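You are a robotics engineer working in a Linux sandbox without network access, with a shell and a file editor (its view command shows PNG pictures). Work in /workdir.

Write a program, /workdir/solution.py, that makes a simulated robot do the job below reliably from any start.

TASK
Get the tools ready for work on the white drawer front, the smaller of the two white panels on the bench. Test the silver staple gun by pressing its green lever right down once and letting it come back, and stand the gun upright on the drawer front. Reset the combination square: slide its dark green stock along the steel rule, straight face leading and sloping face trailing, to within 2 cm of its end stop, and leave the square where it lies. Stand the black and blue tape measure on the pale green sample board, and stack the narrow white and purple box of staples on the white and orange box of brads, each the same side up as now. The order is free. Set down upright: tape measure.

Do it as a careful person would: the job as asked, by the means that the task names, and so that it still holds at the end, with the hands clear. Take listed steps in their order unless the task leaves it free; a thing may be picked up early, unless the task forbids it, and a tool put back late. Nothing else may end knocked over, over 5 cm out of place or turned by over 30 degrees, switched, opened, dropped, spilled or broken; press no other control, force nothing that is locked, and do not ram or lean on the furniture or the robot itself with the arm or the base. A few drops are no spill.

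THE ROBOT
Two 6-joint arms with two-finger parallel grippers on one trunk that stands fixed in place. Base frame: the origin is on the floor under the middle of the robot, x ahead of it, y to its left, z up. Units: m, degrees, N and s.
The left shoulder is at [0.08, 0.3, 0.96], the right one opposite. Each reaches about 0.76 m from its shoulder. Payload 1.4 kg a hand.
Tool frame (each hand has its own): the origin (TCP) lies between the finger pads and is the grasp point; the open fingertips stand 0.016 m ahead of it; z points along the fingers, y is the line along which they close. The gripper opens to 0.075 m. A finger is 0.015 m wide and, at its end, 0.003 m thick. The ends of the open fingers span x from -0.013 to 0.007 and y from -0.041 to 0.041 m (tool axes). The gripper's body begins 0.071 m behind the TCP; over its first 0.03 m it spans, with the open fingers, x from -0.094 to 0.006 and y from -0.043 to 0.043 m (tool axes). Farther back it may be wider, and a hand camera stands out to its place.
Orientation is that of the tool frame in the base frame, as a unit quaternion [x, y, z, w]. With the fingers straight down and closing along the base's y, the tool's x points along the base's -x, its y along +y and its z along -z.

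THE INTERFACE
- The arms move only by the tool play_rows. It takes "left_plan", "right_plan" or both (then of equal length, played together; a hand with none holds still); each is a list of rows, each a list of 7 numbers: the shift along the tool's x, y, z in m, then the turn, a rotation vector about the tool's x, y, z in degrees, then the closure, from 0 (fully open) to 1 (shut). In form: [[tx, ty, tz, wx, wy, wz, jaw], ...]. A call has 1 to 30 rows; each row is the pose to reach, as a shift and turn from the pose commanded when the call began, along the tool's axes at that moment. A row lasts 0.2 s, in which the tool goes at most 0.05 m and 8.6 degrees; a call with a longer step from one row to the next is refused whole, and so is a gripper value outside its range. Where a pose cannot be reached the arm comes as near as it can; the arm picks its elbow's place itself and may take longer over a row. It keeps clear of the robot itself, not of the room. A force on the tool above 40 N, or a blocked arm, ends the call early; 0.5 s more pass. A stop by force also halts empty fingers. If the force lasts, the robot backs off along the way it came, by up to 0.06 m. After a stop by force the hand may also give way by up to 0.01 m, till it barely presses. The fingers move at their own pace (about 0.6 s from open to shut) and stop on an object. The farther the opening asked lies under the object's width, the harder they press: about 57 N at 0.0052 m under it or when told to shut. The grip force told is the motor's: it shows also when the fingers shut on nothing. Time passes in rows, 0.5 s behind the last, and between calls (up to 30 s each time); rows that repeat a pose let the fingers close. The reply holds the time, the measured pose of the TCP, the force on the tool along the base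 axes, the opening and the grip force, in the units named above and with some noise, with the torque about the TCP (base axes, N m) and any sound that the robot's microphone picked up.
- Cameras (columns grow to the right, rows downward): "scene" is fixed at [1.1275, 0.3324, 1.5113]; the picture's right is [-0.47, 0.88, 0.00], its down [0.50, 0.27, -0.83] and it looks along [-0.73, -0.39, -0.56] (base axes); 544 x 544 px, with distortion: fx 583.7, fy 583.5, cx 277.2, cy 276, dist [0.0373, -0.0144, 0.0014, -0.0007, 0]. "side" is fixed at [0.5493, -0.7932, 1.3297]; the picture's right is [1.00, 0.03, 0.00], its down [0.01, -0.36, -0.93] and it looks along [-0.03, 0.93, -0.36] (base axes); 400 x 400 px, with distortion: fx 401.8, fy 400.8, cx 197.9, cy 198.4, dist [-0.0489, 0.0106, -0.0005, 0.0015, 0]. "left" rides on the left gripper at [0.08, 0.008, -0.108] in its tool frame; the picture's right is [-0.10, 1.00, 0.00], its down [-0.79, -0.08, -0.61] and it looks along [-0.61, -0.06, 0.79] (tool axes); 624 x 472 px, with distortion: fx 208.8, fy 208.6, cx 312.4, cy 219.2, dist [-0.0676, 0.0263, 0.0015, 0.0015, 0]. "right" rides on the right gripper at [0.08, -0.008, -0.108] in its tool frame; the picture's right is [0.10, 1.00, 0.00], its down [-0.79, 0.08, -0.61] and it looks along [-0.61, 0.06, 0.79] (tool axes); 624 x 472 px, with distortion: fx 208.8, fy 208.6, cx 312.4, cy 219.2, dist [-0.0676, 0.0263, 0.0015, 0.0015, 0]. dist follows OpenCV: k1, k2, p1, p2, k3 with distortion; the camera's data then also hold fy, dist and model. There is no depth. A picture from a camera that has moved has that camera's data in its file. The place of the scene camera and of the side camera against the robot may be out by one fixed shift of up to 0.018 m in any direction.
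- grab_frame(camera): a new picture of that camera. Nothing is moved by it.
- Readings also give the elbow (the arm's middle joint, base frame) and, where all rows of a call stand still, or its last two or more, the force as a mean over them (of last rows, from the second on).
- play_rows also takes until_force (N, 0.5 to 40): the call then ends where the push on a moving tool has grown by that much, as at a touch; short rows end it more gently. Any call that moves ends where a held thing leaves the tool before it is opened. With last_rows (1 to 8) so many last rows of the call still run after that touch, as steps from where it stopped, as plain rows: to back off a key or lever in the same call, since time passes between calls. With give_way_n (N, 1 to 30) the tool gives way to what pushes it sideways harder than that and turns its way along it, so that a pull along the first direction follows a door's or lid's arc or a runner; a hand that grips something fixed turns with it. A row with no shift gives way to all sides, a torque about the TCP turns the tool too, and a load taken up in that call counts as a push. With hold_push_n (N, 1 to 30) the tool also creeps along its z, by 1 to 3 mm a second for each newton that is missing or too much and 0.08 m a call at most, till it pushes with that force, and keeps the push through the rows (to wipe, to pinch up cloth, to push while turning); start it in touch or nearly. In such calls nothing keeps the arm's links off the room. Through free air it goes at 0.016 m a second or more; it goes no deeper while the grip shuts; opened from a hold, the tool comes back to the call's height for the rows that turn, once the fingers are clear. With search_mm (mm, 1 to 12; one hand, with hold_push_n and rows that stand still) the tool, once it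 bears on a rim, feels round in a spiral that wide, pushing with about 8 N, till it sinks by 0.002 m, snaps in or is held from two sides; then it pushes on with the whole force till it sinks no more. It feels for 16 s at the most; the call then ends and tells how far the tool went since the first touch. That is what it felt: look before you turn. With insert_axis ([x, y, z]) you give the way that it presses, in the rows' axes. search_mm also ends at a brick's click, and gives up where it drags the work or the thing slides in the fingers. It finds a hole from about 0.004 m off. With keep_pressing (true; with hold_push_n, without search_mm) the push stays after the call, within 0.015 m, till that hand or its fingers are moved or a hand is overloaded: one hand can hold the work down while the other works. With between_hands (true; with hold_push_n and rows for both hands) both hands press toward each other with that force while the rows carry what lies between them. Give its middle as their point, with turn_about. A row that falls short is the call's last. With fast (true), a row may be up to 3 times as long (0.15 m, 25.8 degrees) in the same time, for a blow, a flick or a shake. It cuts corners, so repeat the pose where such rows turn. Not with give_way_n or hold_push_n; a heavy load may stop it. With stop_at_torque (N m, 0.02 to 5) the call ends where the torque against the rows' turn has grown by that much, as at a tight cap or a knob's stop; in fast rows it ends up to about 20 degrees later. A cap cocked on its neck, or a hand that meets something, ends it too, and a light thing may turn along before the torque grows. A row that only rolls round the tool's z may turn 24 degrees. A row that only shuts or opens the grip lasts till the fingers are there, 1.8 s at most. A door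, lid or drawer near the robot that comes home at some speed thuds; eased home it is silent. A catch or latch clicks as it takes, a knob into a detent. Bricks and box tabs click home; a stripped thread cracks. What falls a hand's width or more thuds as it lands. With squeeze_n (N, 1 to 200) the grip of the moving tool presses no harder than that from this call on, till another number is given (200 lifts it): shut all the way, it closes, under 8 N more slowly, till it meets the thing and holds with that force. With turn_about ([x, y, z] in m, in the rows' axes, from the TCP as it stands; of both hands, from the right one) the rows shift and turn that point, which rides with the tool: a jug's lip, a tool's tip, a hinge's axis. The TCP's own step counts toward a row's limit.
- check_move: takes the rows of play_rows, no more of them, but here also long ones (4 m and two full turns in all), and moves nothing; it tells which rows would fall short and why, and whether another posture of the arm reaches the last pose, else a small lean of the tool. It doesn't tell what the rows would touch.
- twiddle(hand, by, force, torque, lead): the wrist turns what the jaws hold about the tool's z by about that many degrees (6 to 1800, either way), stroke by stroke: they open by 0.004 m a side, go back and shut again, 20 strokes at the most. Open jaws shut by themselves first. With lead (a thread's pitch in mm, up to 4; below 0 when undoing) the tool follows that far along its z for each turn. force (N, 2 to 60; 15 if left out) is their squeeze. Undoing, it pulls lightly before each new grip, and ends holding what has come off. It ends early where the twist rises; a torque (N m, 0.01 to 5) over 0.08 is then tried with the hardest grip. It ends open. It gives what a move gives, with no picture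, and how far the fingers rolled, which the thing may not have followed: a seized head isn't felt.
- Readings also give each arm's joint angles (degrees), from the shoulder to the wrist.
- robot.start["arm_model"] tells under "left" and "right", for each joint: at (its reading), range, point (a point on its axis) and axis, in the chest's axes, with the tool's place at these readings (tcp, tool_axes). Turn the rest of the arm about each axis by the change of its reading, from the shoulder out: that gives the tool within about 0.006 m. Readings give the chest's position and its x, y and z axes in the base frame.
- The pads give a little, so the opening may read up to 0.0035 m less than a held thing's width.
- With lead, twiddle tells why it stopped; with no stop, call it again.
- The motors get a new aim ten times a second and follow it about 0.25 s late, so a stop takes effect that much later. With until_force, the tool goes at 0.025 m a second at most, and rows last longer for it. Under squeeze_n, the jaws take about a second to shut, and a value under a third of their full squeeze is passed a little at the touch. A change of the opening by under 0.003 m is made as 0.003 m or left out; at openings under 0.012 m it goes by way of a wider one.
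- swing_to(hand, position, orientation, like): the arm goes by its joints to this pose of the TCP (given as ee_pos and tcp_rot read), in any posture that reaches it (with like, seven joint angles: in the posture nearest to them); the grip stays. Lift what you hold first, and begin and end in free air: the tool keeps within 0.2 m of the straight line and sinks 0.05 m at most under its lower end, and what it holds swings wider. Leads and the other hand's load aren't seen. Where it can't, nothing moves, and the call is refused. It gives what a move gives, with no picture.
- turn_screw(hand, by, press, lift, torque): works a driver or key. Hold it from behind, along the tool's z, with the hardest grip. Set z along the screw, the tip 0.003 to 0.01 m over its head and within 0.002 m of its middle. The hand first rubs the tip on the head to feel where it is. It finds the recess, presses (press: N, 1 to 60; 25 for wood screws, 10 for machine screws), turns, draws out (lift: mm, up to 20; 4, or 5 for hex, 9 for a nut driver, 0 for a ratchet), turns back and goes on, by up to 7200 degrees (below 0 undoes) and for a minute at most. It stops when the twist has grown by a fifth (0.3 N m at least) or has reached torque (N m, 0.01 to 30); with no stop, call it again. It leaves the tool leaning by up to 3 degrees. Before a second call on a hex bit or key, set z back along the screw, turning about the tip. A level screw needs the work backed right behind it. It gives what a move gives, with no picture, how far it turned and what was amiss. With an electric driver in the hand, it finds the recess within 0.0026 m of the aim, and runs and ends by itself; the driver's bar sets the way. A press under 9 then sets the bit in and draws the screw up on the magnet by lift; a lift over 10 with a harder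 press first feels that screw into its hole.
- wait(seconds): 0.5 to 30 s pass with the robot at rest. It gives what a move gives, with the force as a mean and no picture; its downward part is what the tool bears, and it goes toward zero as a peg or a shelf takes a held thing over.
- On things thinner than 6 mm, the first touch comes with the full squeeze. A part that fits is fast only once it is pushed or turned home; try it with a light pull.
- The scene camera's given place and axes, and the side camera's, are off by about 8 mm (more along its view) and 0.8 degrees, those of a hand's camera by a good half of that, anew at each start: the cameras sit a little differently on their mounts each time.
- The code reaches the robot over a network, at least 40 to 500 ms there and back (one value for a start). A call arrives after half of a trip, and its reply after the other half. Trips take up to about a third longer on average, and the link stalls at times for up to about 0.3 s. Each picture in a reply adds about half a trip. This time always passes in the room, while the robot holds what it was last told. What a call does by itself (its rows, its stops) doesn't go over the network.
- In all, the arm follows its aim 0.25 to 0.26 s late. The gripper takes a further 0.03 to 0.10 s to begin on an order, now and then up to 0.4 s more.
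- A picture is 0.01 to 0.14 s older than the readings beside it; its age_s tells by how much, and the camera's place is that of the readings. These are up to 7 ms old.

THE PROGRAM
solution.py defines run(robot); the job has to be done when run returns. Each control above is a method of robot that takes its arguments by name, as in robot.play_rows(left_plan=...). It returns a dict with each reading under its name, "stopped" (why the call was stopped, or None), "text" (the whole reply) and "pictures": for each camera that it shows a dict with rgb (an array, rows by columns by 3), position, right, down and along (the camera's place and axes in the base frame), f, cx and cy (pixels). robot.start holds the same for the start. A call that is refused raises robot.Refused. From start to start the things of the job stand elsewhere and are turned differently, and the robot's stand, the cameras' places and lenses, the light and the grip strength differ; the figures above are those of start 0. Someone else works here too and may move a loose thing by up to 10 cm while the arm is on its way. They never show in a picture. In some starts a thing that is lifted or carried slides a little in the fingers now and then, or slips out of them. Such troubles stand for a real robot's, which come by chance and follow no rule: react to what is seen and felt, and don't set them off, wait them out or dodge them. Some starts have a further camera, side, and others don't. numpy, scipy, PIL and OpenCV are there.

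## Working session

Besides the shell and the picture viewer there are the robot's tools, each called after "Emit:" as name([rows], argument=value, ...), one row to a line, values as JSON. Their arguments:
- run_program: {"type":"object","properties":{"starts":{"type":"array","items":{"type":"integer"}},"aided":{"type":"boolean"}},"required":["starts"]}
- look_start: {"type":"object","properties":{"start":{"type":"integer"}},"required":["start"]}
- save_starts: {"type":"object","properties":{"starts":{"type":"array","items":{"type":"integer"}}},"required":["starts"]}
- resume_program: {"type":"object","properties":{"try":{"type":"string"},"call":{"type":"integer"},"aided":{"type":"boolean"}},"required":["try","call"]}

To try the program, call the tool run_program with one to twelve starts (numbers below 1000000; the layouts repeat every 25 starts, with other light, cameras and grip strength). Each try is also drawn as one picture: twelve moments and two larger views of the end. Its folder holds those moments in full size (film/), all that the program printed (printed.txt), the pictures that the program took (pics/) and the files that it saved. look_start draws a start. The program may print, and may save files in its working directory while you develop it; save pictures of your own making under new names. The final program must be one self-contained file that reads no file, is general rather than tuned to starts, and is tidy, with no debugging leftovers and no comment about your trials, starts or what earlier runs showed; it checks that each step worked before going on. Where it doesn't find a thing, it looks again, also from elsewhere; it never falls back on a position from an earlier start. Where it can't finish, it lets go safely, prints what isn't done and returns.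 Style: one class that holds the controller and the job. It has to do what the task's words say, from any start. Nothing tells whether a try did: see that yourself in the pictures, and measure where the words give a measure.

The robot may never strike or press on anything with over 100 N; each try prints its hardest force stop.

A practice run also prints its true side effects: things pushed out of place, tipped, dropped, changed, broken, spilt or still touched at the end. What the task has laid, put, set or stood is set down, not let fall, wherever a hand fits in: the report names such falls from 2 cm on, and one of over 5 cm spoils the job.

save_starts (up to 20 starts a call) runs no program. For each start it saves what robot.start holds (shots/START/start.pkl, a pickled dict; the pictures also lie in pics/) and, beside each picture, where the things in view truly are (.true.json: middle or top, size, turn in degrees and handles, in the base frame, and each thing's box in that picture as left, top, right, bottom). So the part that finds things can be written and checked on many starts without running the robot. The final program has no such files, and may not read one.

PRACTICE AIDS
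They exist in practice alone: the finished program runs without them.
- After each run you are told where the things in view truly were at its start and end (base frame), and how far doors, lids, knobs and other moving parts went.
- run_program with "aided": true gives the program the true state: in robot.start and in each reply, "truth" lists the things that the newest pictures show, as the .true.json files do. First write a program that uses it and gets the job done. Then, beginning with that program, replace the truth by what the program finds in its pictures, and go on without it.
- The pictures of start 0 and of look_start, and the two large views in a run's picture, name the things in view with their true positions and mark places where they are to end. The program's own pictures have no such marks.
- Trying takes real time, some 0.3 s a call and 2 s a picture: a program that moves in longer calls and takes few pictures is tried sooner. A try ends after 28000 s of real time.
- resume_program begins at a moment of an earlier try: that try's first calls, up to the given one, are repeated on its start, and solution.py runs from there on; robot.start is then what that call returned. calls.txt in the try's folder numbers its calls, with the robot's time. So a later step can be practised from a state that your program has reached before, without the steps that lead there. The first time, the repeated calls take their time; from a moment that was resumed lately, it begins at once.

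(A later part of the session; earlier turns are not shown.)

```bash
cd /workdir; cat src/1_move.py
```

```text
    # ---------------------------------------------------------------- kinematics

    @staticmethod
    def shoulder(hand):
        return shift([0.06, 0.3 * SIDE[hand], 0.96])

    @staticmethod
    def links(joints):
        """Frames of the elbow, the wrist and the tool, seen from the shoulder."""
        q = np.moveaxis(np.asarray(joints, float), -1, 0)
        elbow = turn(Z, q[0]) @ shift(0.02 * X) @ turn(Y, q[1]) @ shift(0.264 * Z)
        wrist = elbow @ turn(Y, q[2] - 90) @ shift([0.245, 0, 0.06])
        tool = (wrist @ turn(Y, q[3]) @ shift(0.074 * X) @ turn(Z, q[4]) @ turn(Y, 90)
                @ turn(Z, q[5]) @ shift([0.044, 0, 0.1663]))
        return elbow, wrist, tool

    @staticmethod
    def angles(tool):
        """Joint angles for a tool seen from the shoulder; out of reach, the elbow is too straight."""
        x, y, z, tip = np.moveaxis(tool[..., :3, :], -1, 0)
        wrist = tip - 0.1663 * z - 0.044 * x
        base = np.arctan2(wrist[..., 1], wrist[..., 0])
        cos, sin = np.cos(base), np.sin(base)
        pitch = np.arctan2(-z[..., 2], z[..., 0] * cos + z[..., 1] * sin)
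        yaw = np.arcsin(np.clip(z[..., 1] * cos - z[..., 0] * sin, -1, 1))
        out = np.hypot(wrist[..., 0], wrist[..., 1]) - 0.02 - 0.074 * np.cos(pitch)
        up = wrist[..., 2] + 0.074 * np.sin(pitch)
        span, upper, lower = np.hypot(out, up), 0.264, np.hypot(0.245, 0.06)
        rise = np.arccos(np.clip((upper**2 + span**2 - lower**2) / (2 * upper * span), -1, 1))
        bend = np.arccos(np.clip((upper**2 + lower**2 - span**2) / (2 * upper * lower), -1, 1))
        shoulder = np.pi / 2 - np.arctan2(up, out) - rise
        elbow = np.pi - bend + np.arctan2(0.06, 0.245)
        top = np.stack([np.sin(pitch) * cos, np.sin(pitch) * sin, np.cos(pitch)], -1)
        roll = np.arctan2((y * top).sum(-1), -(x * top).sum(-1))
        joints = [base, shoulder, elbow, pitch - shoulder - elbow + np.pi / 2, yaw, roll]
        return np.degrees(np.stack(joints, -1))

    def forward(self, hand, joints):
        """True pose of the tool at these joint readings."""
        return self.stand[hand] @ self.links(joints + self.offset[hand])[-1]

    def inverse(self, hand, pose):
        """Joint readings at which the tool truly has this pose."""
        return self.angles(np.linalg.inv(self.stand[hand]) @ pose) - self.offset[hand]

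    @staticmethod
    def room(joints):
        """Degrees left to the nearest joint limit; below zero the posture can't be taken."""
        return np.minimum(joints - LOWEST, HIGHEST - joints).min(-1)

    def jacobian(self, hand, joints):
        """Shift (m) and turn (rad) of the tool for a radian of each joint, as rows."""
        here = self.forward(hand, joints)
        moved = self.forward(hand, joints + 0.01 * np.eye(6))
        return np.hstack([(moved[:, :3, 3] - here[:3, 3]) / np.radians(0.01),
                          rotation_vector(moved @ np.linalg.inv(here)) / 0.01])

    def read_pose(self, hand):
        pose = shift(self.reading[hand + "_ee_pos"])
        pose[:3, :3] = Rotation.from_quat(self.reading[hand + "_tcp_rot"]).as_matrix()
        return pose

    def read_joints(self, hand):
        return self.angles(np.linalg.inv(self.shoulder(hand)) @ self.read_pose(hand))

    def true_pose(self, hand):
        return self.forward(hand, self.read_joints(hand))

    def reach(self, hand, poses, margin=0.5):
        """Joint angles for poses, leaning the hand outward where it must, and by how much."""
        poses = np.reshape(poses, (-1, 1, 4, 4))
        out = poses[:, 0, :3, 3] - self.stand[hand][:3, 3]
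        across = np.cross(out, Z) / np.hypot(out[:, :1], out[:, 1:2])
        leaning = turn(across[:, None], np.tile(LEANS, (len(poses), 1))) @ poses
        leaning[..., :3, 3] = poses[..., :3, 3]
        joints = self.inverse(hand, leaning)
        possible = self.room(joints * [1, 1, 1, 1, 1, 0]) > margin
        first = possible.argmax(1)
        return joints[np.arange(len(poses)), first], np.where(possible.any(1), abs(LEANS[first]), np.inf)

    def joints_for(self, hand, pose):
        """Joint readings at which the hand truly is at the pose, or leans as little as it can."""
        (joints,), (lean,) = self.reach(hand, pose)
        if lean == np.inf:
            raise RuntimeError(f"the {hand} hand can't reach {pose[:3, 3].round(2)}")
        return joints.clip(LOWEST + 0.5, HIGHEST - 0.5)

    # ---------------------------------------------------------------- keeping clear

    def arm_balls(self, hand, joints, opening):
        """Balls that fill the hand and the forearm: their centres and their radii."""
        half = opening / 2
        balls = []
        for z, back, thick in ((13, 0, 4), (2, -8, 8), (-10, -16, 12), (-25, -29, 17),
                               (-42, -46, 23), (-60, -80, 28)):
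            radius = min(thick / 2, 6)
            for x in np.linspace(min(back + radius, 6 - radius), 6 - radius, 2 - back // 25):
                for y in {radius, thick - radius}:
                    balls += [(x, side * (y + 1000 * half), z, radius) for side in (-1, 1)]
        wide = max(43, 1000 * half + 28) - 10
        balls += [(x, y, z, 10) for x in (-84, -58, -30, -4) for z in (-80, -94)
                  for y in np.linspace(-wide, wide, 4)]
        balls += [(-44, 0, z, 34) for z in (-125, -150, -180)]
        balls += [(x, 0, -122, 12) for x in (0, 22, 44, 66)] + [(88, 8 * SIDE[hand], -118, 19)]
        balls = np.array(balls) / 1000
        elbow, wrist, tool = (self.stand[hand] @ link for link in self.links(joints + self.offset[hand]))
        parts = np.linspace(0, 1, 6)[:, None]
        forearm = wrist[..., None, :3, 3] * (1 - parts) + elbow[..., None, :3, 3] * parts
        centres = apply(tool, balls[:, :3])
        return np.concatenate([centres, forearm], -2), np.r_[balls[:, 3], [0.042] * len(parts)]

    def gap_to_things(self, centres, radii, ignore=()):
        """Least distance of a set of balls (or of each of several sets) from the things."""
        gap = centres[..., 2] - BENCH if "bench" not in ignore else np.ones(centres.shape[:-1])
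        for name, pose in self.things.items():
            if name in ignore:
                continue
            local = (centres - pose[:3, 3]) @ pose[:3, :3]
            for solid in np.array(SOLIDS[name]) / 1000:
                outside = np.maximum(solid[::2] - local, local - solid[1::2]).clip(0)
                gap = np.minimum(gap, np.sqrt((outside**2).sum(-1)))
        return (gap - radii).min(-1)

    def clearance(self, hand, joints, opening, ignore=(), other=None):
        """Least distance of the arm from the things and from the other arm, for each posture."""
        centres, radii = self.arm_balls(hand, joints, opening)
        partner = "left" if hand == "right" else "right"
        others, sizes = self.arm_balls(partner, self.goal[partner] if other is None else other,
                                       self.opening[partner])
        apart = np.linalg.norm(centres[..., ::3, None, :] - others[::3], axis=-1)
        apart = (apart - radii[::3, None] - sizes[::3]).min((-1, -2))
        return np.minimum(self.gap_to_things(centres, radii, ignore), apart - 0.02)

    # ---------------------------------------------------------------- moving

    def send(self, hand, aims):
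        """Plays joint aims as rows; raises where the arm was stopped."""
        aims = np.clip(aims, LOWEST - [0, 0, 6, 0.7, 0, 0], HIGHEST + 0.7)
        poses = [self.links(self.aim[hand])[-1]]
        for pose in self.links(aims)[-1]:
            step = np.linalg.inv(poses[-1]) @ pose
            parts = int(max(np.linalg.norm(step[:3, 3]) / 0.048, np.linalg.norm(rotation_vector(step)) / 8.3)) + 1
            poses.extend(blend(poses[-1], pose, np.arange(1, parts + 1) / parts))
        jaw = float(np.clip(1 - self.opening[hand] / WIDEST, 0, 1))
        while len(poses) > 1:
            steps = np.linalg.inv(poses[0]) @ np.array(poses[1:31])
            turns = rotation_vector(steps)
            count = np.cumprod(np.linalg.norm(turns, axis=1) < 160).sum()
            rows = np.c_[steps[:, :3, 3], turns, np.full(len(steps), jaw)][:count]
            self.reading = self.robot.play_rows(**{hand + "_plan": rows.tolist()})
            self.thuds += "heard: thud" in self.reading["text"]
            poses = poses[count:]
            if self.reading["stopped"]:
                self.halt(hand, self.reading["stopped"])
        self.aim[hand] = aims[-1]

    def halt(self, hand, reason):
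        """Takes the arm's present posture as its aim and breaks off the step."""
        self.aim[hand] = self.goal[hand] = self.read_joints(hand)
        self.slack[hand], self.sag[hand], self.push[hand] = np.zeros((3, 6))
        position, orientation, like = (list(self.reading[f"{hand}_{key}"])
                                       for key in ("ee_pos", "tcp_rot", "joint angles"))
        with suppress(self.robot.Refused):
            self.reading = self.robot.swing_to(hand=hand, position=position, orientation=orientation, like=like)
        raise RuntimeError(reason)

    def give(self, hand, joints, push):
        """How far the soft joints give way when the hand exerts a force and torque."""
        return self.jacobian(hand, joints) @ push / STIFFNESS if np.any(push) else np.zeros(6)

    def aims_along(self, hand, path, speed, push=None, count=None):
        """Joint aims that follow a path smoothly and make up for the joints' friction and give.

        The force and torque that the hand exerts change evenly to `push` on the way.
        """
        path = np.vstack([self.goal[hand], path])
        poses = self.forward(hand, path)
        steps = np.linalg.inv(poses[:-1]) @ poses[1:]
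        lengths = np.maximum(np.linalg.norm(steps[:, :3, 3], axis=1),
                             0.005 * np.abs(np.diff(path, axis=0)).max(1))
        way = np.r_[0, np.cumsum(lengths + 1e-9)]
        start = self.push[hand]
        push = start if push is None else np.asarray(push, float)
        count = count or 2 + int(max(way[-1] / (0.2 * speed), np.linalg.norm((push - start)[:3]) / 2))
        aims = []
        for time in np.arange(1, count + 1) / count:
            part = time - 0.09 * np.sin(2 * np.pi * time)
            joints = np.array([np.interp(part * way[-1], way, column) for column in path.T])
            self.slack[hand] = np.clip(self.slack[hand] + 3 * (joints - self.goal[hand]),
                                       -FRICTION, FRICTION)
            self.goal[hand] = joints
            aims.append(joints + self.slack[hand] + self.sag[hand]
                        + self.give(hand, joints, start + part * (push - start)))
        self.push[hand] = push
        return aims

    def drive(self, hand, path, speed, push=None):
        aims = self.aims_along(hand, path, speed, push)
        self.send(hand, aims + aims[-1:])
        if np.abs(self.read_joints(hand) - self.goal[hand]).max() > 6:
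            self.halt(hand, f"the {hand} arm fell short")

    def line(self, hand, poses):
        """Joint path that takes the tool along straight lines through true poses."""
        last = self.forward(hand, self.goal[hand])
        path = []
        for pose in np.reshape(poses, (-1, 4, 4)):
            path += [self.joints_for(hand, part) for part in blend(last, pose, np.arange(1, 7) / 6)]
            last = pose
        return path

    def glide(self, hand, poses, speed=0.06, push=None):
        self.drive(hand, self.line(hand, poses), speed, push)

    def settle(self, hand, within=0.002):
        """Shakes the joints out of their dead band until the tool rests where it should."""
        goal = self.goal[hand]
        wanted = self.forward(hand, goal)[:3, 3]
        for attempt in range(3):
            if np.linalg.norm(self.true_pose(hand)[:3, 3] - wanted) < within:
                return
            if attempt:
                self.sag[hand] = np.clip(self.sag[hand] + goal - self.read_joints(hand), -2, 2)
            middle = goal + self.sag[hand] + self.give(hand, goal, self.push[hand])
            self.slack[hand] = np.zeros(6)
            swings = np.repeat([1, -0.85, 0.7, -0.55, 0.4, -0.2, 0], 2)[:-1]
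            self.send(hand, middle + swings[:, None] * DITHER)

    def grip(self, hand, opening):
        """Opens or shuts the fingers on the spot and returns how far apart they come to rest."""
        self.opening[hand] = opening
        self.send(hand, [self.aim[hand]] * 4)
        return self.reading[hand + "_width"]

    def travel(self, hand, joints):
        """Takes an empty hand to a posture by the shortest way that keeps clear of everything."""
        def above(posture, back, up):
            pose = self.forward(hand, posture)
            return self.joints_for(hand, shift(up * Z) @ pose @ shift(-back * Z))

        def detours(posture):
            found = [[]]
            for back, up in ((0, 0.04), (0.04, 0.02), (0, 0.09), (0.05, 0.09), (0, 0.15)):
                try:
                    found.append([above(posture, back, up)])
                except RuntimeError:
                    pass
            return found

        start = self.goal[hand]
        opening = max(self.opening[hand], self.reading[hand + "_width"])
        ends = self.clearance(hand, np.array([start, joints]), opening)
        folded = np.r_[(start[0] + joints[0]) / 2, -10, 85, 60, 0, (start[5] + joints[5]) / 2]
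        routes = [np.array([start] + first + middle + last + [joints]) for first in detours(start)
                  for last in detours(joints) for middle in ([], [folded])]
        routes.sort(key=lambda route: np.abs(np.diff(route, axis=0)).max(1).sum())
        best, least = None, -1.0
        for route in routes:
            path = np.vstack([np.linspace(a, b, int(np.abs(b - a).max() / 3) + 2)
                              for a, b in zip(route, route[1:])])
            tips = self.forward(hand, path)[:, :3, 3]
            wanted = np.minimum(0.03, np.minimum(
                *(end + 0.25 * np.linalg.norm(tips - tip, axis=1) - 0.002
                  for end, tip in zip(ends, tips[[0, -1]]))))
            spare = (self.clearance(hand, path, opening) - wanted).min()
            if spare > least:
                best, least = path, spare
            if spare > 0:
                break
        if least < -0.015:
            raise RuntimeError(f"the {hand} hand finds no free way")
        self.drive(hand, best, 0.14)
```

```bash
cd /workdir; cat src/2_see.py
```

```text
    # ---------------------------------------------------------------- outlines and pictures

    @staticmethod
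    def edges_of(name):
        """Pieces of a thing's edges: middle, span, middle of the patch, both faces' normals, tone."""
        hulls = [ConvexHull(np.array(corners) / 1000) for _, corners in PATCHES[name]]
        pieces = []
        for hull, (tone, _) in zip(hulls, PATCHES[name]):
            for face, neighbours in enumerate(hull.neighbors):
                for beside in neighbours[neighbours > face]:
                    normals = hull.equations[[face, beside], :3]
                    start, end = hull.points[np.intersect1d(*hull.simplices[[face, beside]])]
                    count = round(np.linalg.norm(end - start) / 0.003) * (normals[0] @ normals[1] < 0.999)
                    for index in range(count):
                        middle = start + (index + 0.5) / count * (end - start)
                        outside = [(other.equations @ [*middle, 1]).max() > 0.0005 for other in hulls]
                        if tone != PATCHES[name][0][0]:  # of a stripe only the edge across the label counts
                            wanted = (1000 * abs(middle[:2]) + 1 < SOLIDS[name][0][1:4:2]).all()
                        else:
                            wanted = name != "stock" or sum(outside) == len(hulls) - 1
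                        if wanted:
                            pieces.append([middle, (end - start) / count, hull.points.mean(0),
                                           *normals, TONES[tone]])
        return np.array(pieces)

    @staticmethod
    def given_camera(picture):
        return tool_pose(picture["position"], picture["along"], np.array(picture["down"]))

    def picture(self, hand):
        """A new view from a hand's camera: the picture with its lens, and how the arms stood."""
        view = dict(self.robot.grab_frame(camera=hand)["pictures"][hand], hand=hand)
        smooth = cv2.GaussianBlur(view["rgb"].astype(np.float32), (0, 0), 0.7)
        view["image"] = 0.7 * np.log(smooth + 12) - 0.15 * np.log(280 - smooth)  # opens up the highlights
        view["arms"] = {arm: (self.read_joints(arm), self.reading[arm + "_width"]) for arm in SIDE}
        tool = self.given_camera(view) @ np.linalg.inv(self.given_mount[hand])
        view["joints"] = self.angles(np.linalg.inv(self.shoulder(hand)) @ tool)
        return view

    def place_camera(self, view):
        """Brings a view's camera, and what blocks it, to where they are now thought to be."""
        view["pose"] = self.forward(view["hand"], view["joints"]) @ self.mount[view["hand"]]
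        view["balls"] = [self.arm_balls(hand, *view["arms"][hand]) for hand in SIDE]
        view["held"] = {name: self.true_pose(hand) @ in_hand for hand, (name, in_hand, *_) in self.held.items()}

    @staticmethod
    def project(view, points):
        local = (points - view["pose"][:3, 3]) @ view["pose"][:3, :3]
        x, y = np.moveaxis(local[..., :2] / np.maximum(local[..., 2:], 0.001), -1, 0)
        k1, k2, p1, p2, _ = view["dist"]
        square = x * x + y * y
        scale = 1 + square * (k1 + k2 * square) + 2 * (p1 * y + p2 * x)
        return np.stack([view["f"] * (x * scale + p2 * square) + view["cx"],
                         view["fy"] * (y * scale + p1 * square) + view["cy"]], -1)

    @staticmethod
    def colours(view, pixels):
        pixels = pixels.astype(np.float32)
        return cv2.remap(view["image"], pixels[..., 0], pixels[..., 1], cv2.INTER_LINEAR,
                         borderMode=cv2.BORDER_REPLICATE)

    def in_sight(self, view, points, things):
        """Which points lie in the picture and behind neither a thing nor an arm."""
        eye, pixels = view["pose"][:3, 3], self.project(view, points)
        rays = points - eye
        seen = ((pixels > 4) & (pixels < np.array(view["image"].shape[1::-1]) - 5)).all(1)
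        seen &= rays @ view["pose"][:3, 2] > 0.03
        for name, pose in {**things, **view["held"]}.items():
            origin, ways = (eye - pose[:3, 3]) @ pose[:3, :3], rays @ pose[:3, :3] + 1e-12
            for solid in np.array(SOLIDS[name]) / 1000:
                low, high = (solid[::2] + 0.0012 - origin) / ways, (solid[1::2] - 0.0012 - origin) / ways
                enter = np.minimum(low, high).max(1)
                seen &= (enter > np.maximum(low, high).min(1)) | (enter < 0) | (enter > 1)
        lengths = np.linalg.norm(rays, axis=1, keepdims=True)
        for centres, radii in view["balls"]:
            apart = np.linalg.norm(centres - eye, axis=1)
            depth = rays / lengths @ (centres - eye).T
            seen &= ~((apart > radii + 0.035) & (depth > 0) & (depth < lengths)
                      & (apart**2 - depth**2 < (radii + 0.003)**2)).any(1)
        return seen

    def trace(self, view, pieces):
        """Pieces of edge as a view shows them; the normals point into the patch."""
        points = pieces[:, 0]
        pixels = self.project(view, points)
        spans = self.project(view, points + pieces[:, 1]) - pixels
        lengths = np.linalg.norm(spans, axis=1)
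        normals = spans[:, ::-1] * [1, -1] / lengths[:, None]
        inward = self.project(view, points + 0.01 * (pieces[:, 2] - points)) - pixels
        normals *= np.sign((inward * normals).sum(1, keepdims=True))
        return {"view": view, "points": points, "pixels": pixels, "normals": normals,
                "tones": pieces[:, -1], "weights": np.minimum(lengths / 6, 1)}

    def outline(self, view, name, pose, edges=None):
        """The visible outline of a thing at a pose, and what part of the whole outline that is."""
        pieces = self.edges[edges or name].copy()
        pieces[:, :5] = pieces[:, :5] @ pose[:3, :3].T
        pieces[:, [0, 2]] += pose[:3, 3]
        facing = ((view["pose"][:3, 3] - pieces[:, :1]) * pieces[:, 3:5]).sum(2)
        pieces = pieces[facing[:, 0] * facing[:, 1] < 0]
        seen = self.in_sight(view, pieces[:, 0], {**self.known(), name: pose})
        return dict(self.trace(view, pieces[seen]), part=seen.mean())

    def outlines(self, views, name, pose, edges=None):
        """A thing's outlines in those of the views that show enough of it."""
        found = [self.outline(view, name, pose, edges) for view in views]
        least = 0.3 if len(views) == 1 else 0.12
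        return [outline for outline in found if outline["part"] > least and outline["weights"].sum() > 8]

    def edge_offsets(self, outline, reach):
        """How many pixels inward the picture's edge lies at each piece, and how clear it is."""
        steps = np.arange(-reach - 1.5, reach + 1.6, 0.5)
        across = outline["pixels"][:, None] + outline["normals"][:, None] * steps[:, None]
        tone = cv2.blur((self.colours(outline["view"], across) * outline["tones"][:, None]).sum(-1), (1, 5))
        rise = tone[:, 4:] - tone[:, :-4]
        before, middle, after, steps = rise[:, :-2], rise[:, 1:-1], rise[:, 2:], steps[3:-3]
        peaks = middle * (middle >= before) * (middle >= after)
        best = np.arange(len(peaks)), (peaks * (1 - 0.4 * (steps / reach)**2)).argmax(1)
        fine = (after - before)[best] / np.maximum((2 * middle - before - after)[best], 1e-6)
        return steps[best[1]] + 0.25 * fine.clip(-1, 1), (peaks[best] / 0.02 - 1).clip(0, 1)

    def agreement(self, views, name, pose):
        """Share of a thing's outline that lies on edges in the views, or None if too little shows."""
        shares, lengths = [], []
        for outline in self.outlines(views, name, pose):
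            offsets, clear = self.edge_offsets(outline, 4)
            allowed = 1.5 + 0.15 / np.linalg.norm(outline["points"] - outline["view"]["pose"][:3, 3], axis=1)
            shares.append(np.average(clear * (allowed - abs(offsets)).clip(0, 1), weights=outline["weights"]))
            lengths.append(outline["weights"].sum())
        return np.average(shares, weights=lengths) if shares else None

    def contrast(self, outline, pixels, width):
        inside, outside = (self.colours(outline["view"], pixels + side * width * outline["normals"])
                           for side in (1, -1))
        return ((inside - outside) * outline["tones"]).sum(-1)

    def match(self, outlines, pivot, spread, tries, widths=(4, 3, 2, 1.5)):
        """Shift and turn about a pivot, within the spread, that lays outlines best on edges."""
        shares = np.sqrt([outline["weights"].sum() for outline in outlines])
        outlines = [{key: value[::1 + len(outline["points"]) * len(outlines) // 200] if np.ndim(value) else value
                     for key, value in outline.items()} for outline in outlines]
        prior, best = np.linalg.inv(spread), np.zeros(6)
        for width in widths:
            changes = np.vstack([best, self.random.multivariate_normal(best, spread, tries)])
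            moves = displace(shift(pivot), changes) @ shift(-pivot)
            costs = 0.002 * (changes @ prior * changes).sum(1)
            for outline, share in zip(outlines, shares / shares.sum()):
                contrast = self.contrast(outline, self.project(outline["view"], apply(moves, outline["points"])), width)
                costs -= share * np.average(np.tanh(contrast / 0.15), 1, outline["weights"])
            order = np.argsort(costs)
            best, spread = changes[order[0]], 0.8 * np.cov(changes[order[:15]].T) + 0.05 * spread
        return best

    def calibrate_mount(self, hand, views):
        """Finds where a camera truly sits on its hand from how it sees the open fingers."""
        half = views[0]["arms"][hand][1] / 2
        pieces = []
        for side, ends in product((-1, 1), FINGER_EDGES):
            start, end = (np.array(ends) / 1000 + half * Y) * [1, side, 1]
            count = int(np.linalg.norm(end - start) / 0.004) + 3
            pieces += [[point, (end - start) / 2, [0, side * (half + 0.003), -0.033], TONES["black"]]
                       for point in np.linspace(start, end, count)]
        mount = self.given_mount[hand]
        view = dict(views[0], pose=mount, image=np.mean([view["image"] for view in views], 0))
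        outline = dict(self.trace(view, np.array(pieces)), weights=np.ones(len(pieces)))
        change = self.match([outline], mount[:3, 3], np.diag(UNKNOWN["mount"])**2, 1500, (4, 3, 2, 1.5, 1, 1))
        self.mount[hand] = displace(mount, -change)

    # ---------------------------------------------------------------- finding things

    def known(self):
        return {name: pose for name, pose in self.things.items() if name not in self.lost}

    def candidates(self, views, name, level):
        """Likely poses of a thing, from the views spread out flat at the height of its patches."""
        if name == "rule":  # it runs through the stock
            slides = np.arange(-0.11, 0.12, 0.015)[:, None] * X
            return list(self.things["stock"] @ shift(slides)) if "stock" in self.things else []
        cell = 0.003
        grid = np.stack(np.meshgrid(np.arange(0.35, 0.95 if name in ("gun", "front") else 0.7, cell), np.arange(-0.5, 0.5, cell),
                                    level + self.edges[name][:, 2, 2].mean(), indexing="ij"), -1)[:, :, 0]
        others = {other: pose for other, pose in self.known().items() if other != name}
        sources = {tone: np.zeros(grid.shape[:2], np.float32) for tone, _ in PATCHES[name]}
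        for view in views:
            flat = cv2.GaussianBlur(self.colours(view, self.project(view, grid)), (0, 0), 4 if name == "tape" else 0.8)
            coarse = grid[::3, ::3]
            seen = self.in_sight(view, coarse.reshape(-1, 3), others).reshape(coarse.shape[:2])
            seen = seen.repeat(3, 0).repeat(3, 1)[:len(flat), :flat.shape[1]]
            for tone in sources:
                slopes = np.array(np.gradient(flat @ TONES[tone]))
                slopes *= seen / np.maximum(np.hypot(*slopes), 0.04)
                sources[tone] -= np.gradient(slopes[0], axis=0) + np.gradient(slopes[1], axis=1)
        half = int(np.linalg.norm(self.edges[name][:, 0, :2], axis=1).max() / cell) + 2
        angles = np.arange(-180, 0 if name in TWO_ENDED else 180, max(2, 150 // half))
        scores = np.zeros((len(angles), *grid.shape[:2]), np.float32)
        for score, angle in zip(scores, angles):
            masks = {tone: np.zeros((2 * half + 1, 2 * half + 1), np.float32) for tone in sources}
            for tone, corners in PATCHES[name]:
                corners = apply(turn(Z, angle), corners)[:, 1::-1] / 1000 / cell + half
                cv2.fillConvexPoly(masks[tone], cv2.convexHull(np.int32(16 * corners)), 1, shift=4)
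            for tone in sources:
                score += cv2.filter2D(sources[tone], -1, masks[tone], borderType=cv2.BORDER_CONSTANT)
        if name not in ("front", "board"):
            above = (grid * [1, 1, 0] + (level + 0.022) * Z)[..., None, :]
            scores[:, self.gap_to_things(above, 0, {name, "bench", "front", *self.lost}) < 0.005] = -np.inf
        poses = []
        for _ in range(3):
            row, column = np.unravel_index(scores.max(0).argmax(), grid.shape[:2])
            spot = scores[:, max(row - 7, 0):row + 8, max(column - 7, 0):column + 8]
            for _ in range(6 if name == "tape" else 3):  # the tape's heading hardly shows when flat
                index, down, across = np.unravel_index(spot.argmax(), spot.shape)
                x, y, _ = grid[max(row - 7, 0) + down, max(column - 7, 0) + across]
                poses.append(shift([x, y, level]) @ turn(Z, angles[index]))
                spot[abs(wrap(angles - angles[index])) < 16] = -np.inf
            spot[:] = -np.inf
        return poses

    def head_first(self, views, pose):
        """Of the two guns that could have this lever, the one whose head shows in the views."""
        def edginess(gun):
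            return sum(abs(self.contrast(outline, outline["pixels"][None], 1.5)).clip(0, 0.04).mean() - 0.022
                       for outline in self.outlines(views, "gun", gun, "head"))

        return max(pose, pose @ shift(2 * self.edges["gun"][0, 2, 0] * X) @ turn(Z, 180), key=edginess)

    def refine(self, views, name, pose, deviations):
        """A likely pose of a thing moved to fit the views: the evidence for it, its agreement, the pose."""
        outlines = self.outlines(views, name, pose)
        if not outlines:
            return -1, 0, pose
        pose = displace(pose, self.match(outlines, pose[:3, 3], np.diag(deviations)**2, 200, (5, 3, 2, 1.5)))
        shown = sum(outline["part"] for outline in outlines) / (0.4 + 0.2 * len(views))
        agreement = self.agreement(views, name, pose) or 0
        return (agreement - 0.15) * np.sqrt(shown), agreement * min(shown, 1), pose

    def search(self, views, name, enough):
        """Looks for a thing all over the bench and takes the best find if it agrees well enough."""
        last = [self.things[name]] if name in self.things else []
        levels = {round(BENCH + 0.012 * (name == "gun"), 3), *(round(pose[2, 3], 3) for pose in last)}
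        finds = [(0, 0, pose) for pose in last + sum((self.candidates(views, name, z) for z in levels), [])]
        wide = 0.012 if name == "tape" else 0.005
        for deviations, count in (([wide, wide, 0.002, 0.7, 0.7, 7], 5), ([0.004, 0.004, 0.002, 0.5, 0.5, 6], 2),
                                  ([0.002, 0.002, 0.001, 0.3, 0.3, 2], 1)):
            finds = sorted((self.refine(views, name, pose, deviations) for _, _, pose in finds),
                           key=lambda find: -find[0])[:count]
        best = finds[0][1:] if finds and finds[0][1] > enough else (enough, None)
        if best[1] is not None:
            self.expect(name, self.head_first(views, best[1]) if name == "gun" else best[1], UNKNOWN["thing"])
        return best[1] is not None

    # ---------------------------------------------------------------- keeping track

    def loosen(self, name, deviations, afresh=False):
        """Makes the filter less sure of something, or lets it forget all it knew about it."""
        if afresh:
            self.spread[SLOT[name]] = self.spread[:, SLOT[name]] = 0
        self.spread[SLOT[name], SLOT[name]] += np.diag(deviations)**2

    def expect(self, name, pose, deviations=NUDGE):
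        self.things[name] = pose
        self.loosen(name, deviations, afresh=True)
        self.lost.discard(name)

    def forget(self):
        for name in SLOT:
            kind = "thing" if name in SOLIDS else "arm" if name in SIDE else name.split()[-1]
            self.loosen(name, UNKNOWN[kind], afresh=True)

    def correct(self, change):
        for poses in (self.things, self.stand):
            for name, pose in poses.items():
                poses[name] = displace(pose, change[SLOT[name]])
        for hand in SIDE:
            self.offset[hand] = self.offset[hand] + change[SLOT[hand + " joints"]]

    def camera_slopes(self, view):
        """How the camera shifts and turns with each number of the filter's state."""
        hand, eye = view["hand"], view["pose"][:3, 3]
        slopes = np.zeros((len(self.spread), 6))
        slopes[SLOT[hand]] = np.eye(6)
        slopes[SLOT[hand]][3:, :3] = np.radians(np.cross(np.eye(3), eye - self.stand[hand][:3, 3]))
        moves = self.jacobian(hand, view["joints"])
        sway = np.cross(moves[:, 3:], eye - self.forward(hand, view["joints"])[:3, 3])
        slopes[SLOT[hand + " joints"]] = np.c_[np.radians(moves[:, :3] + sway), moves[:, 3:]]
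        return slopes

    def in_view(self, view):
        """Outlines of the known things that show in a view."""
        self.place_camera(view)
        found = {name: self.outline(view, name, pose) for name, pose in self.known().items()}
        return {name: outline for name, outline in found.items() if len(outline["points"]) > 3}

    def fit(self, view, change, reaches):
        """Kalman update by a view's edges; adds to the change so far and returns the new spread."""
        prior = np.linalg.inv(self.spread)
        information = prior
        for reach in reaches:
            outlines = self.in_view(view)
            camera, slopes = view["pose"], self.camera_slopes(view)
            rows, offsets, weights = [np.zeros((0, len(prior)))], [[]], [[]]
            for name, outline in outlines.items():
                points = outline["points"]
                nudged = self.project(view, points[:, None] + 1e-5 * np.eye(3))
                pull = ((nudged - outline["pixels"][:, None]) * outline["normals"][:, None]).sum(-1) / 1e-5
                row = -np.c_[pull, np.radians(np.cross(points - camera[:3, 3], pull))] @ slopes.T
                row[:, SLOT[name]] = np.c_[pull, np.radians(np.cross(points - self.things[name][:3, 3], pull))]
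                offset, clear = self.edge_offsets(outline, reach)
                rows.append(row)
                offsets.append(offset)
                weights.append(clear * outline["weights"])
            rows, offsets, weights = np.vstack(rows), np.hstack(offsets), np.hstack(weights)
            step = np.zeros(len(prior))
            for _ in range(5):
                trusted = rows.T * weights / (1 + ((offsets - rows @ step) / max(reach / 4, 0.6))**2)
                information = prior + trusted @ rows
                step = np.linalg.solve(information, trusted @ offsets - prior @ change)
            self.correct(step)
            change += step
        self.place_camera(view)
        return np.linalg.inv(information)

    def support_of(self, name, pose):
        """The thing on which another one rests at this pose, if any."""
        for other in ("brads", "board", "front") if name in WEIGHT else ():
            if other in self.things:
                local = np.linalg.inv(self.things[other]) @ pose
                if (1000 * abs(local[:2, 3]) < SOLIDS[other][0][1:4:2]).all():
                    return other
        return None

    def let_rest(self, name, change):
        """Makes the filter expect a thing to stand level on the bench or on what lies under it."""
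        pose, rows = self.things[name], np.arange(len(change))[SLOT[name]][2:5]
        support = self.support_of(name, pose) or ("board" if name == "gun" and "board" not in self.things else None)
        change[rows] = pose[2, 3] - BENCH - TOPS.get(support, 0), *np.degrees(np.cross(Z, pose[:3, 2]))[:2]
        self.spread[rows] = self.spread[:, rows] = 0
        self.spread[rows, rows] = np.square(UNKNOWN["thing"][2:5])

    def see(self, view, seek=()):
        """Takes in a view; things that aren't where they were count as lost unless they are sought."""
        change = np.zeros(len(self.spread))
        for thing in self.things:
            self.loosen(thing, DRIFT["thing"])
            self.let_rest(thing, change)
        self.loosen(view["hand"], DRIFT["arm"])
        self.loosen(view["hand"] + " joints", DRIFT["joints"])
        outlines = self.in_view(view)
        slopes = self.camera_slopes(view)
        spread = slopes.T @ self.spread @ slopes
        if outlines and np.trace(spread[3:, 3:]) > 3 and np.mean(
                [self.agreement([view], thing, self.things[thing]) or 0 for thing in outlines]) < 0.45:
            sway = self.match(list(outlines.values()), view["pose"][:3, 3], 1.5 * spread, 2500, (6, 4, 3, 2))
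            step = -self.spread @ slopes @ np.linalg.solve(spread, sway)
            self.correct(step)
            change += step
        self.fit(view, change, (8, 5, 3))
        for thing, pose in self.things.items():
            agreement = self.agreement([view], thing, pose)
            if agreement is not None and agreement < 0.3:
                self.lost.add(thing)
            elif agreement is not None and agreement > 0.65:
                self.lost.discard(thing)
        for thing in seek:
            if thing in self.lost and self.search([view], thing, 0.75):
                change[SLOT[thing]] = 0
                self.let_rest(thing, change)
        self.spread = self.fit(view, change, (4, 3, 2))

    def take_stock(self, views):
        """Takes in views from several sides and finds in them every thing that isn't in its place."""
        for view in views:
            self.see(view)
        for name in SOLIDS:
            agreement = name in self.things and self.agreement(views, name, self.things[name]) or 0
            if agreement > 0.65 or self.search(views, name, max(agreement + 0.05, 0.5)) or agreement > 0.45:
                self.lost.discard(name)
        if "gun" in self.things:
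            self.things["gun"] = self.head_first(views, self.things["gun"])

    def survey(self, swing=0):
        """Looks over the bench with each hand in turn, from lookouts swung inward by an angle."""
        views = []
        for hand in ("right", "left"):
            self.opening[hand] = WIDEST
            for lookout in LOOKOUTS:
                self.travel(hand, np.r_[-SIDE[hand] * (lookout[0] + swing), lookout[1:]])
                views.append(self.picture(hand))
            self.travel(hand, PARKED)
        if len(self.known()) < 3:
            self.lost = set(SOLIDS)
            self.forget()
            for hand in SIDE:
                self.calibrate_mount(hand, [view for view in views if view["hand"] == hand])
            for view in views:
                self.see(view, LANDMARKS)
            self.forget()
            for view in views:
                self.see(view)
        self.take_stock(views)
        self.take_stock(views)

    def inspect(self, hand, name):
        """Looks at a thing from nearby to correct its place; raises if it is gone from there."""
        view = self.picture(hand)
        self.loosen(name, NUDGE / 5)
        self.see(view)
        agreement = self.agreement([view], name, self.things[name])
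        if agreement is not None and agreement < 0.5:
            pose = self.refine([view], name, self.things[name], NUDGE)[-1]
            if (self.agreement([view], name, pose) or 0) > max(0.6, agreement + 0.15):
                self.expect(name, pose)
                self.see(view)
        if name in self.lost:
            raise RuntimeError(f"the {name} isn't where it was")
```

```bash
cd /workdir; cat src/3_job.py; cat src/4_tail.py
```

```text
    # ---------------------------------------------------------------- taking and setting down

    def home_in(self, hand, name, poses, opening):
        """Takes the open fingers through poses in a thing's frame and looks at the thing from each."""
        planned = self.things[name]
        self.opening[hand] = opening
        self.travel(hand, self.joints_for(hand, planned @ poses[0]))
        for pose in poses[1:]:
            self.inspect(hand, name)
            if np.linalg.norm((self.things[name] - planned)[:3, 3]) > 0.015:
                raise RuntimeError(f"the {name} has moved")
            self.glide(hand, self.things[name] @ pose, 0.05)
        self.settle(hand)
        self.inspect(hand, name)
        pose = self.things[name] @ poses[-1]
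        if np.linalg.norm((self.true_pose(hand) - pose)[:3, 3]) > 0.002:
            self.glide(hand, pose, 0.04)
            self.settle(hand)

    def shut_on(self, hand, name):
        opening = self.opening[hand]
        if abs(self.grip(hand, 0) - THICKNESS[name]) > 0.006:
            self.grip(hand, opening)
            raise RuntimeError(f"the fingers didn't close on the {name}")

    def take(self, hand, name):
        opening = self.opening[hand]
        self.shut_on(hand, name)
        origin = self.things.pop(name)
        in_hand = np.linalg.inv(self.true_pose(hand)) @ origin
        if name != "gun":  # the pads draw a light thing to their middle and square it up
            across = in_hand[:3, 1]
            in_hand = turn(np.degrees(np.cross(across, np.sign(across[1]) * Y))) @ in_hand
            in_hand[1, 3] = 0
        self.held[hand] = name, in_hand, origin, opening

    def bearing(self, hand):
        """Force and torque with which the hand carries what it holds."""
        name, in_hand, *_ = self.held[hand]
        tool = self.true_pose(hand)
        middle = apply(tool @ in_hand, [GUN_BALANCE if name == "gun" else 0, 0, 0.03])
        force = WEIGHT[name] * Z
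        return np.r_[force, np.cross(middle - tool[:3, 3], force)]

    def carry(self, hand, pose, speed=0.06, push=None):
        """Takes the held thing straight to a pose of its own."""
        self.glide(hand, pose @ np.linalg.inv(self.held[hand][1]), speed, push)
        self.check_hold(hand)

    def check_hold(self, hand):
        name = self.held[hand][0]
        if self.reading[hand + "_width"] < THICKNESS[name] - 0.006:
            raise RuntimeError(f"the {name} slipped out of the fingers")

    def set_down(self, hand, place):
        """Lowers the held thing until the place bears it, and lets go."""
        self.carry(hand, shift(0.004 * Z) @ place, 0.03)
        self.carry(hand, shift(-0.002 * Z) @ place, 0.02, np.zeros(6))
        self.let_go(hand, place)

    def let_go(self, hand, place):
        name, _, _, opening = self.held.pop(hand)
        self.expect(name, place)
        self.grip(hand, opening)

    def withdraw(self, hand):
        """Draws the hand back from where it worked and parks it; what it holds goes back first."""
        if hand in self.held:
            name, in_hand, origin, _ = self.held[hand]
            here = self.true_pose(hand) @ in_hand
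            if self.reading[hand + "_width"] < THICKNESS[name] - 0.006:
                del self.held[hand]
                self.expect(name, shift([*here[:2, 3], BENCH]) @ turn(Z, heading(here)), UNKNOWN["thing"])
            else:
                height = max(here[2, 3], origin[2, 3] + 0.015)
                self.carry(hand, shift((height - here[2, 3]) * Z) @ here, 0.04, self.bearing(hand))
                self.carry(hand, shift((height - origin[2, 3]) * Z) @ origin)
                self.set_down(hand, origin)
        if np.abs(self.goal[hand] - PARKED).max() > 1:
            pose = self.forward(hand, self.goal[hand])
            if self.push[hand].any():
                self.glide(hand, pose, push=np.zeros(6))
            if pose[2, 3] < BENCH + 0.15:
                self.glide(hand, shift(0.004 * Z) @ pose @ shift(-0.06 * Z), 0.05)
            self.travel(hand, PARKED)

    # ---------------------------------------------------------------- moving a small thing

    def gap_of_load(self, name, poses):
        """Least distance of a carried thing from the others, for each of its poses."""
        x0, x1, y0, y1 = np.array(SOLIDS[name][0][:4]) / 1000
        points = [(x, y, 0) for x in np.linspace(x0, x1, 7) for y in (y0, y1)]
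        return self.gap_to_things(apply(poses, points), 0, (name, "bench"))

    def plan_transfer(self, name, places, costs):
        """Cheapest way to take a thing to one of the places: cost, hand, grasp, opening, place, lift."""
        start = self.things[name]
        options = []
        for hand, side, tilt, (height, opening, awkward) in product(
                SIDE, (1, -1), np.arange(-52.5, 53, 7.5), GRIPS[name]):
            pointing = apply(turn(Y, tilt), -Z)
            middle = height + FINGERTIP * (1 if name == "tape" else -pointing[2])
            grasp = tool_pose(middle * Z, pointing, side * Y) @ shift(0.002 * X)
            (pick,), (lean,) = self.reach(hand, start @ grasp, 2)
            if lean > 10 or self.room(pick) < 2:
                continue
            ends = self.inverse(hand, shift([[[0, 0, 0]], [[0, 0, 0.015]]]) @ places @ grasp)
            room = self.room(ends).min(0)
            cost = (costs + awkward + abs(tilt) / 45 + lean / 4 + np.maximum(10 - room, 0) / 5
                    + max(8 - self.room(pick), 0) / 10 + np.abs(ends[0, :, 4]) / 90
                    + np.abs(wrap(heading(places) - heading(start))) / 120
                    + np.abs(ends[0, :, 5] - pick[5]) / 240)
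            cost[room < 1] = np.inf
            options += [(cost[i], hand, grasp, opening, places[i], np.array([pick, ends[0, i]]))
                        for i in np.argsort(cost)[:3] if room[i] > 1]
        best = (np.inf,)
        for cost, hand, grasp, opening, place, ends in sorted(options, key=lambda option: option[0]):
            if cost > best[0]:
                break
            level = blend(start, shift((start[2, 3] - place[2, 3]) * Z) @ place, np.linspace(0, 1, 12))
            lifts = max(place[2, 3] - start[2, 3], 0) + np.array([0.015, 0.03, 0.045, 0.06, 0.085])
            lift = next((lift for lift in lifts if self.gap_of_load(name, shift(lift * Z) @ level).min() > 0.008),
                        lifts[-1])
            way, leans = self.reach(hand, shift(lift * Z) @ level @ grasp)
            if np.abs(np.diff(way, axis=0)).max() > 35 or self.room(way).min() < 0 or leans.max() > 20:
                continue
            gap = self.clearance(hand, np.vstack([ends, way]), opening,
                                 (name, "bench", "board", "brads", "rule")).min()
            low = self.clearance(hand, ends, opening, (name,)).min()
            cost += (leans.max() / 20 + max(0.015 - gap, 0) / 0.004 + max(0.003 - low, 0) / 0.001
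                     + 60 * (lift - lifts[0]))
            if gap > 0.002 and cost < best[0]:
                best = cost, hand, grasp, opening, place, lift
        return best

    def relay_places(self, name, target):
        """Free places on the bench between a thing and where it has to go, with their costs."""
        start, row = self.things[name], max(self.things["board"][0, 3] - 0.1, target[0, 3] - 0.1)
        places = np.array([shift([row + x, y, BENCH]) @ turn(Z, angle)
                           for x in (0, 0.015) for angle in range(0, 360, 30)
                           for y in np.linspace(start[1, 3], target[1, 3], 12)])
        ends = np.linspace(-0.035, 0.035, 5)[:, None] * X + 0.01 * Z
        free = self.gap_to_things(apply(places, ends), 0.02, (name, "bench")) > 0.02
        costs = 20 * np.abs(places[:, 1, 3] - target[1, 3]) + np.abs(wrap(heading(places) - 90, 180)) / 45
        return places, np.where(free, costs, np.inf)

    def move_thing(self, name, support, spots, costs):
        """Puts a thing on one of the spots of its support, or first on the bench if that is too far."""
        places = self.things[support] @ spots
        plan = self.plan_transfer(name, places, costs)
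        if plan[0] > 4.5:
            relay = self.plan_transfer(name, *self.relay_places(name, places[0]))
            if relay[0] < plan[0] + 3:
                self.transfer(name, None, *relay[1:])
                plan = self.plan_transfer(name, self.things[support] @ spots, costs)
        if plan[0] == np.inf:
            raise RuntimeError(f"there is no way to move the {name}")
        self.transfer(name, support, *plan[1:])

    def transfer(self, name, support, hand, grasp, opening, place, lift):
        spot = np.linalg.inv(self.things[support or "board"]) @ place
        self.home_in(hand, name, grasp @ shift(np.outer([-0.065, -0.035, 0], Z)), opening)
        start = self.things[name]
        self.take(hand, name)
        self.carry(hand, shift(0.004 * Z) @ start, push=self.bearing(hand))
        self.carry(hand, shift(lift * Z) @ start, 0.05)
        for part in (0.7, 1):
            above = shift((start[2, 3] + lift - place[2, 3]) * Z) @ place
            self.carry(hand, blend(shift(lift * Z) @ start, above, [part])[0], 0.08)
            if support:
                self.inspect(hand, support)
                place = self.things[support] @ spot
        self.carry(hand, shift(0.012 * Z) @ place, 0.04)
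        self.settle(hand)
        self.set_down(hand, place)
        self.withdraw(hand)

    # ---------------------------------------------------------------- the steps of the job

    def test_gun(self):
        """Pinches the end of the lever, so the gun can't tip, and presses until it fires."""
        hand, arm = "right", 0.120
        end = np.array([LEVER_PIVOT + arm, 0, LEVER_HEIGHT])
        for lean in range(40):
            pointing = apply(turn(X, lean), -Z)
            grasp = tool_pose(end - 0.009 * pointing / -pointing[2], pointing, Y)
            if self.room(self.inverse(hand, shift(0.006 * Z) @ self.things["gun"] @ grasp)) > 1:
                break
        self.home_in(hand, "gun", grasp @ shift(np.outer([-0.05, -0.025, 0], Z)), 0.06)
        self.shut_on(hand, "lever")
        start, thuds = self.true_pose(hand), self.thuds
        self.goal[hand] = self.read_joints(hand)
        inward, axis = -self.things["gun"][:3, 0], self.things["gun"][:3, 1]

        def pressed(drop):
            angle = min(drop / 0.052, 1) * LEVER_TRAVEL
            return displace(start, np.r_[arm * (1 - np.cos(np.radians(angle))) * inward - drop * Z,
                                         1.1 * angle * axis])

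        last, drop = 4, 0
        try:
            for force in (8, 12, 16, 19, 21.5, 23, 24, 25, 26, 27, 28, 29):
                home = self.thuds > thuds and drop > 0.035
                deeper = min(drop + 0.002 * (force - last) * (not home), 0.06)
                push = np.r_[force * (0.3 * min(deeper / 0.052, 1) * inward - Z), 0.65 * min(force / 12, 1) * axis]
                aims = self.aims_along(hand, self.line(hand, pressed(deeper)), 0.04, push)
                joints = self.read_joints(hand)
                self.send(hand, np.clip(aims + aims[-1:], joints - STRAIN, joints + STRAIN))
                last, drop = force, start[2, 3] - self.true_pose(hand)[2, 3]
                if home:
                    break
            self.glide(hand, [pressed(drop / 2), start], 0.04, np.zeros(6))
        finally:
            self.gun_tested = drop > (0.035 if self.thuds > thuds else 0.044)
            self.expect("gun", self.things["gun"])
            self.grip(hand, 0.06)
        self.withdraw(hand)

    def stand_gun(self):
        """Takes the gun by its lever with a level hand and stands it in the drawer front's panel."""
        hand, opening = "right", 0.036
        options = []
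        for along, slant in product((-0.005, 0.002, 0.009, 0.016), range(-5, 21, 5)):
            pointing = apply(turn(Z, slant), Y)
            grasp = tool_pose([GUN_BALANCE + along, 0, LEVER_HEIGHT] + 0.018 * pointing, pointing, Z)
            way = self.inverse(hand, self.things["gun"] @ grasp @ shift(np.outer([0, -0.02, -0.04, -0.06], Z)))
            gap = self.clearance(hand, way, opening).min()
            aside = self.clearance(hand, way, opening, ("gun",)).min()
            cost = 1000 * (max(0.010 - gap, 0) + max(0.018 - aside, 0) / 2) + abs(slant - 5) / 5 + 200 * abs(along)
            options.append((cost, grasp))
        grasp = min(options, key=lambda option: option[0])[1]
        way_in = [shift(up * Z) @ grasp @ turn(X, dip) @ shift(-back * Z)
                  for up, dip, back in ((0.006, 10, 0.075), (0.003, 5, 0.05), (0, 0, 0))]
        self.home_in(hand, "gun", way_in, opening)
        start, front = self.things["gun"], self.things["front"]
        place = front @ turn(Z, 180 * (front[1, 0] > 0)) @ shift([0.05, -0.004, TOPS["front"]])
        lift = shift((BENCH + 0.033 - start[2, 3]) * Z)
        self.take(hand, "gun")
        tool, load = np.linalg.inv(self.held[hand][1]), self.bearing(hand)
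        aims = []
        for pose, push, count in ((shift(0.002 * Z) @ start, load, 4), (lift @ start, load, 3),
                                  (shift(0.021 * Z) @ place, load, 12), (shift(0.001 * Z) @ place, load, 5),
                                  (shift(-0.002 * Z) @ place, np.zeros(6), 5)):
            aims += self.aims_along(hand, self.line(hand, pose @ tool), 0, push, count)
        self.send(hand, aims + aims[-1:])
        self.check_hold(hand)
        self.let_go(hand, place)
        self.withdraw(hand)

    def stand_tape(self):
        spots = np.array([shift([x, y, TOPS["board"]]) @ turn(Z, angle) for x in (0, -0.04, 0.04)
                          for y in (0, -0.015, 0.015) for angle in range(0, 360, 15)])
        self.move_thing("tape", "board", spots, 10 * np.hypot(spots[:, 0, 3], 2 * spots[:, 1, 3]))

    def stack_boxes(self):
        spots = shift(TOPS["brads"] * Z) @ turn(Z, np.arange(0, 360, 15))
        self.move_thing("staples", "brads", spots, np.abs(wrap(heading(spots), 180)) / 45)

    def slide_left(self):
        """How far the stock is from its end stop."""
        return END_STOP + (np.linalg.inv(self.things["rule"]) @ self.things["stock"])[0, 3]

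    def touch_down(self, hand, name, point, slant, opening, force):
        """Presses the fingertips of an upright or outward leaning hand on a point of a thing."""
        for lean in range(10, 60):
            pose = tool_pose(point, [slant, np.tan(np.radians(lean)), -1], -X) @ shift([-0.003, 0, -FINGERTIP])
            if self.room(self.inverse(hand, shift(0.02 * Z) @ self.things[name] @ pose)) > 5:
                break
        self.home_in(hand, name, shift(np.outer([0.045, 0.012], Z)) @ pose, opening)
        self.glide(hand, self.things[name] @ pose, 0.03, np.r_[-force * Z, 0, 0, 0])

    def reset_square(self):
        """Pins the rule with the right hand and slides the stock by its block with the left."""
        self.touch_down("right", "rule", [0.13, 0, 0.003], -0.45, 0, 11)
        self.touch_down("left", "stock", [-0.001, -0.002, 0.003], 0, WIDEST, 2.5)
        self.shut_on("left", "stock")
        stock, start = self.things["stock"], self.true_pose("left")
        along, way, slid = -stock[:3, 0], self.slide_left() - 0.005, 0
        try:
            for force in (4, 6, 8):
                self.glide("left", shift(way * along) @ start, 0.03, np.r_[force * along - 2.5 * Z, 0, 0, 0])
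                slid = (self.true_pose("left") - start)[:3, 3] @ along
                if slid > way - 0.004:
                    break
            self.glide("left", shift(slid * along) @ start, push=np.zeros(6))
        finally:
            self.expect("stock", shift(slid * along) @ stock)
            self.grip("left", WIDEST)
        self.withdraw("left")
        self.withdraw("right")

    # ---------------------------------------------------------------- the job

    def rests_on(self, name, support, within):
        """Whether a thing was seen upright on a support, no farther than this from its middle."""
        if {name, support} & self.lost:
            return False
        offset = (np.linalg.inv(self.things[support]) @ self.things[name])[:3, 3] - TOPS[support] * Z
        return (abs(offset) < [*within, 0.006]).all()

    def work_left(self):
        """The steps that aren't done: their words, the things they need, and their methods."""
        steps = [("test the staple gun", {"gun"}, self.test_gun, self.gun_tested),
                 ("stand the gun on the drawer front", {"gun", "front"}, self.stand_gun,
                  self.rests_on("gun", "front", (0.09, 0.02))),
                 ("stand the tape on the sample board", {"tape", "board"}, self.stand_tape,
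                  self.rests_on("tape", "board", (0.065, 0.03))),
                 ("stack the staples on the brads", {"staples", "brads"}, self.stack_boxes,
                  self.rests_on("staples", "brads", (0.015, 0.012))),
                 ("reset the square", {"rule", "stock"}, self.reset_square,
                  not {"rule", "stock"} & self.lost and self.slide_left() < 0.015)]
        return [step[:3] for step in steps if not step[3]]

    def look_around(self):
        """Surveys the bench, again from other places as long as something is missing."""
        for swing in (0, 14, -18):
            self.survey(swing)
            if not self.lost:
                break

    def work(self):
        for hand in SIDE:
            self.glide(hand, shift([-0.02, 0, 0.12]) @ self.read_pose(hand), 0.15)
            self.drive(hand, PARKED, 0.15)
        tried = []
        while True:
            self.look_around()
            steps = [(words, step) for words, needs, step in self.work_left()
                     if not needs & self.lost and tried.count(words) < 4]
            if not steps:
                return
            words, step = steps[0]
            tried.append(words)
            try:
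                step()
            except (RuntimeError, self.robot.Refused) as trouble:
                print(f"Trying to {words}: {trouble}.")
                for hand in SIDE:
                    self.withdraw(hand)

    def run(self):
        try:
            self.work()
        except (RuntimeError, self.robot.Refused) as trouble:
            print(f"Giving up: {trouble}.")
        left = [words for words, *_ in self.work_left()]
        print("Not done: " + "; ".join(left) + "." if left else "The tools are ready.")


def run(robot):
    BenchJob(robot).run()
```

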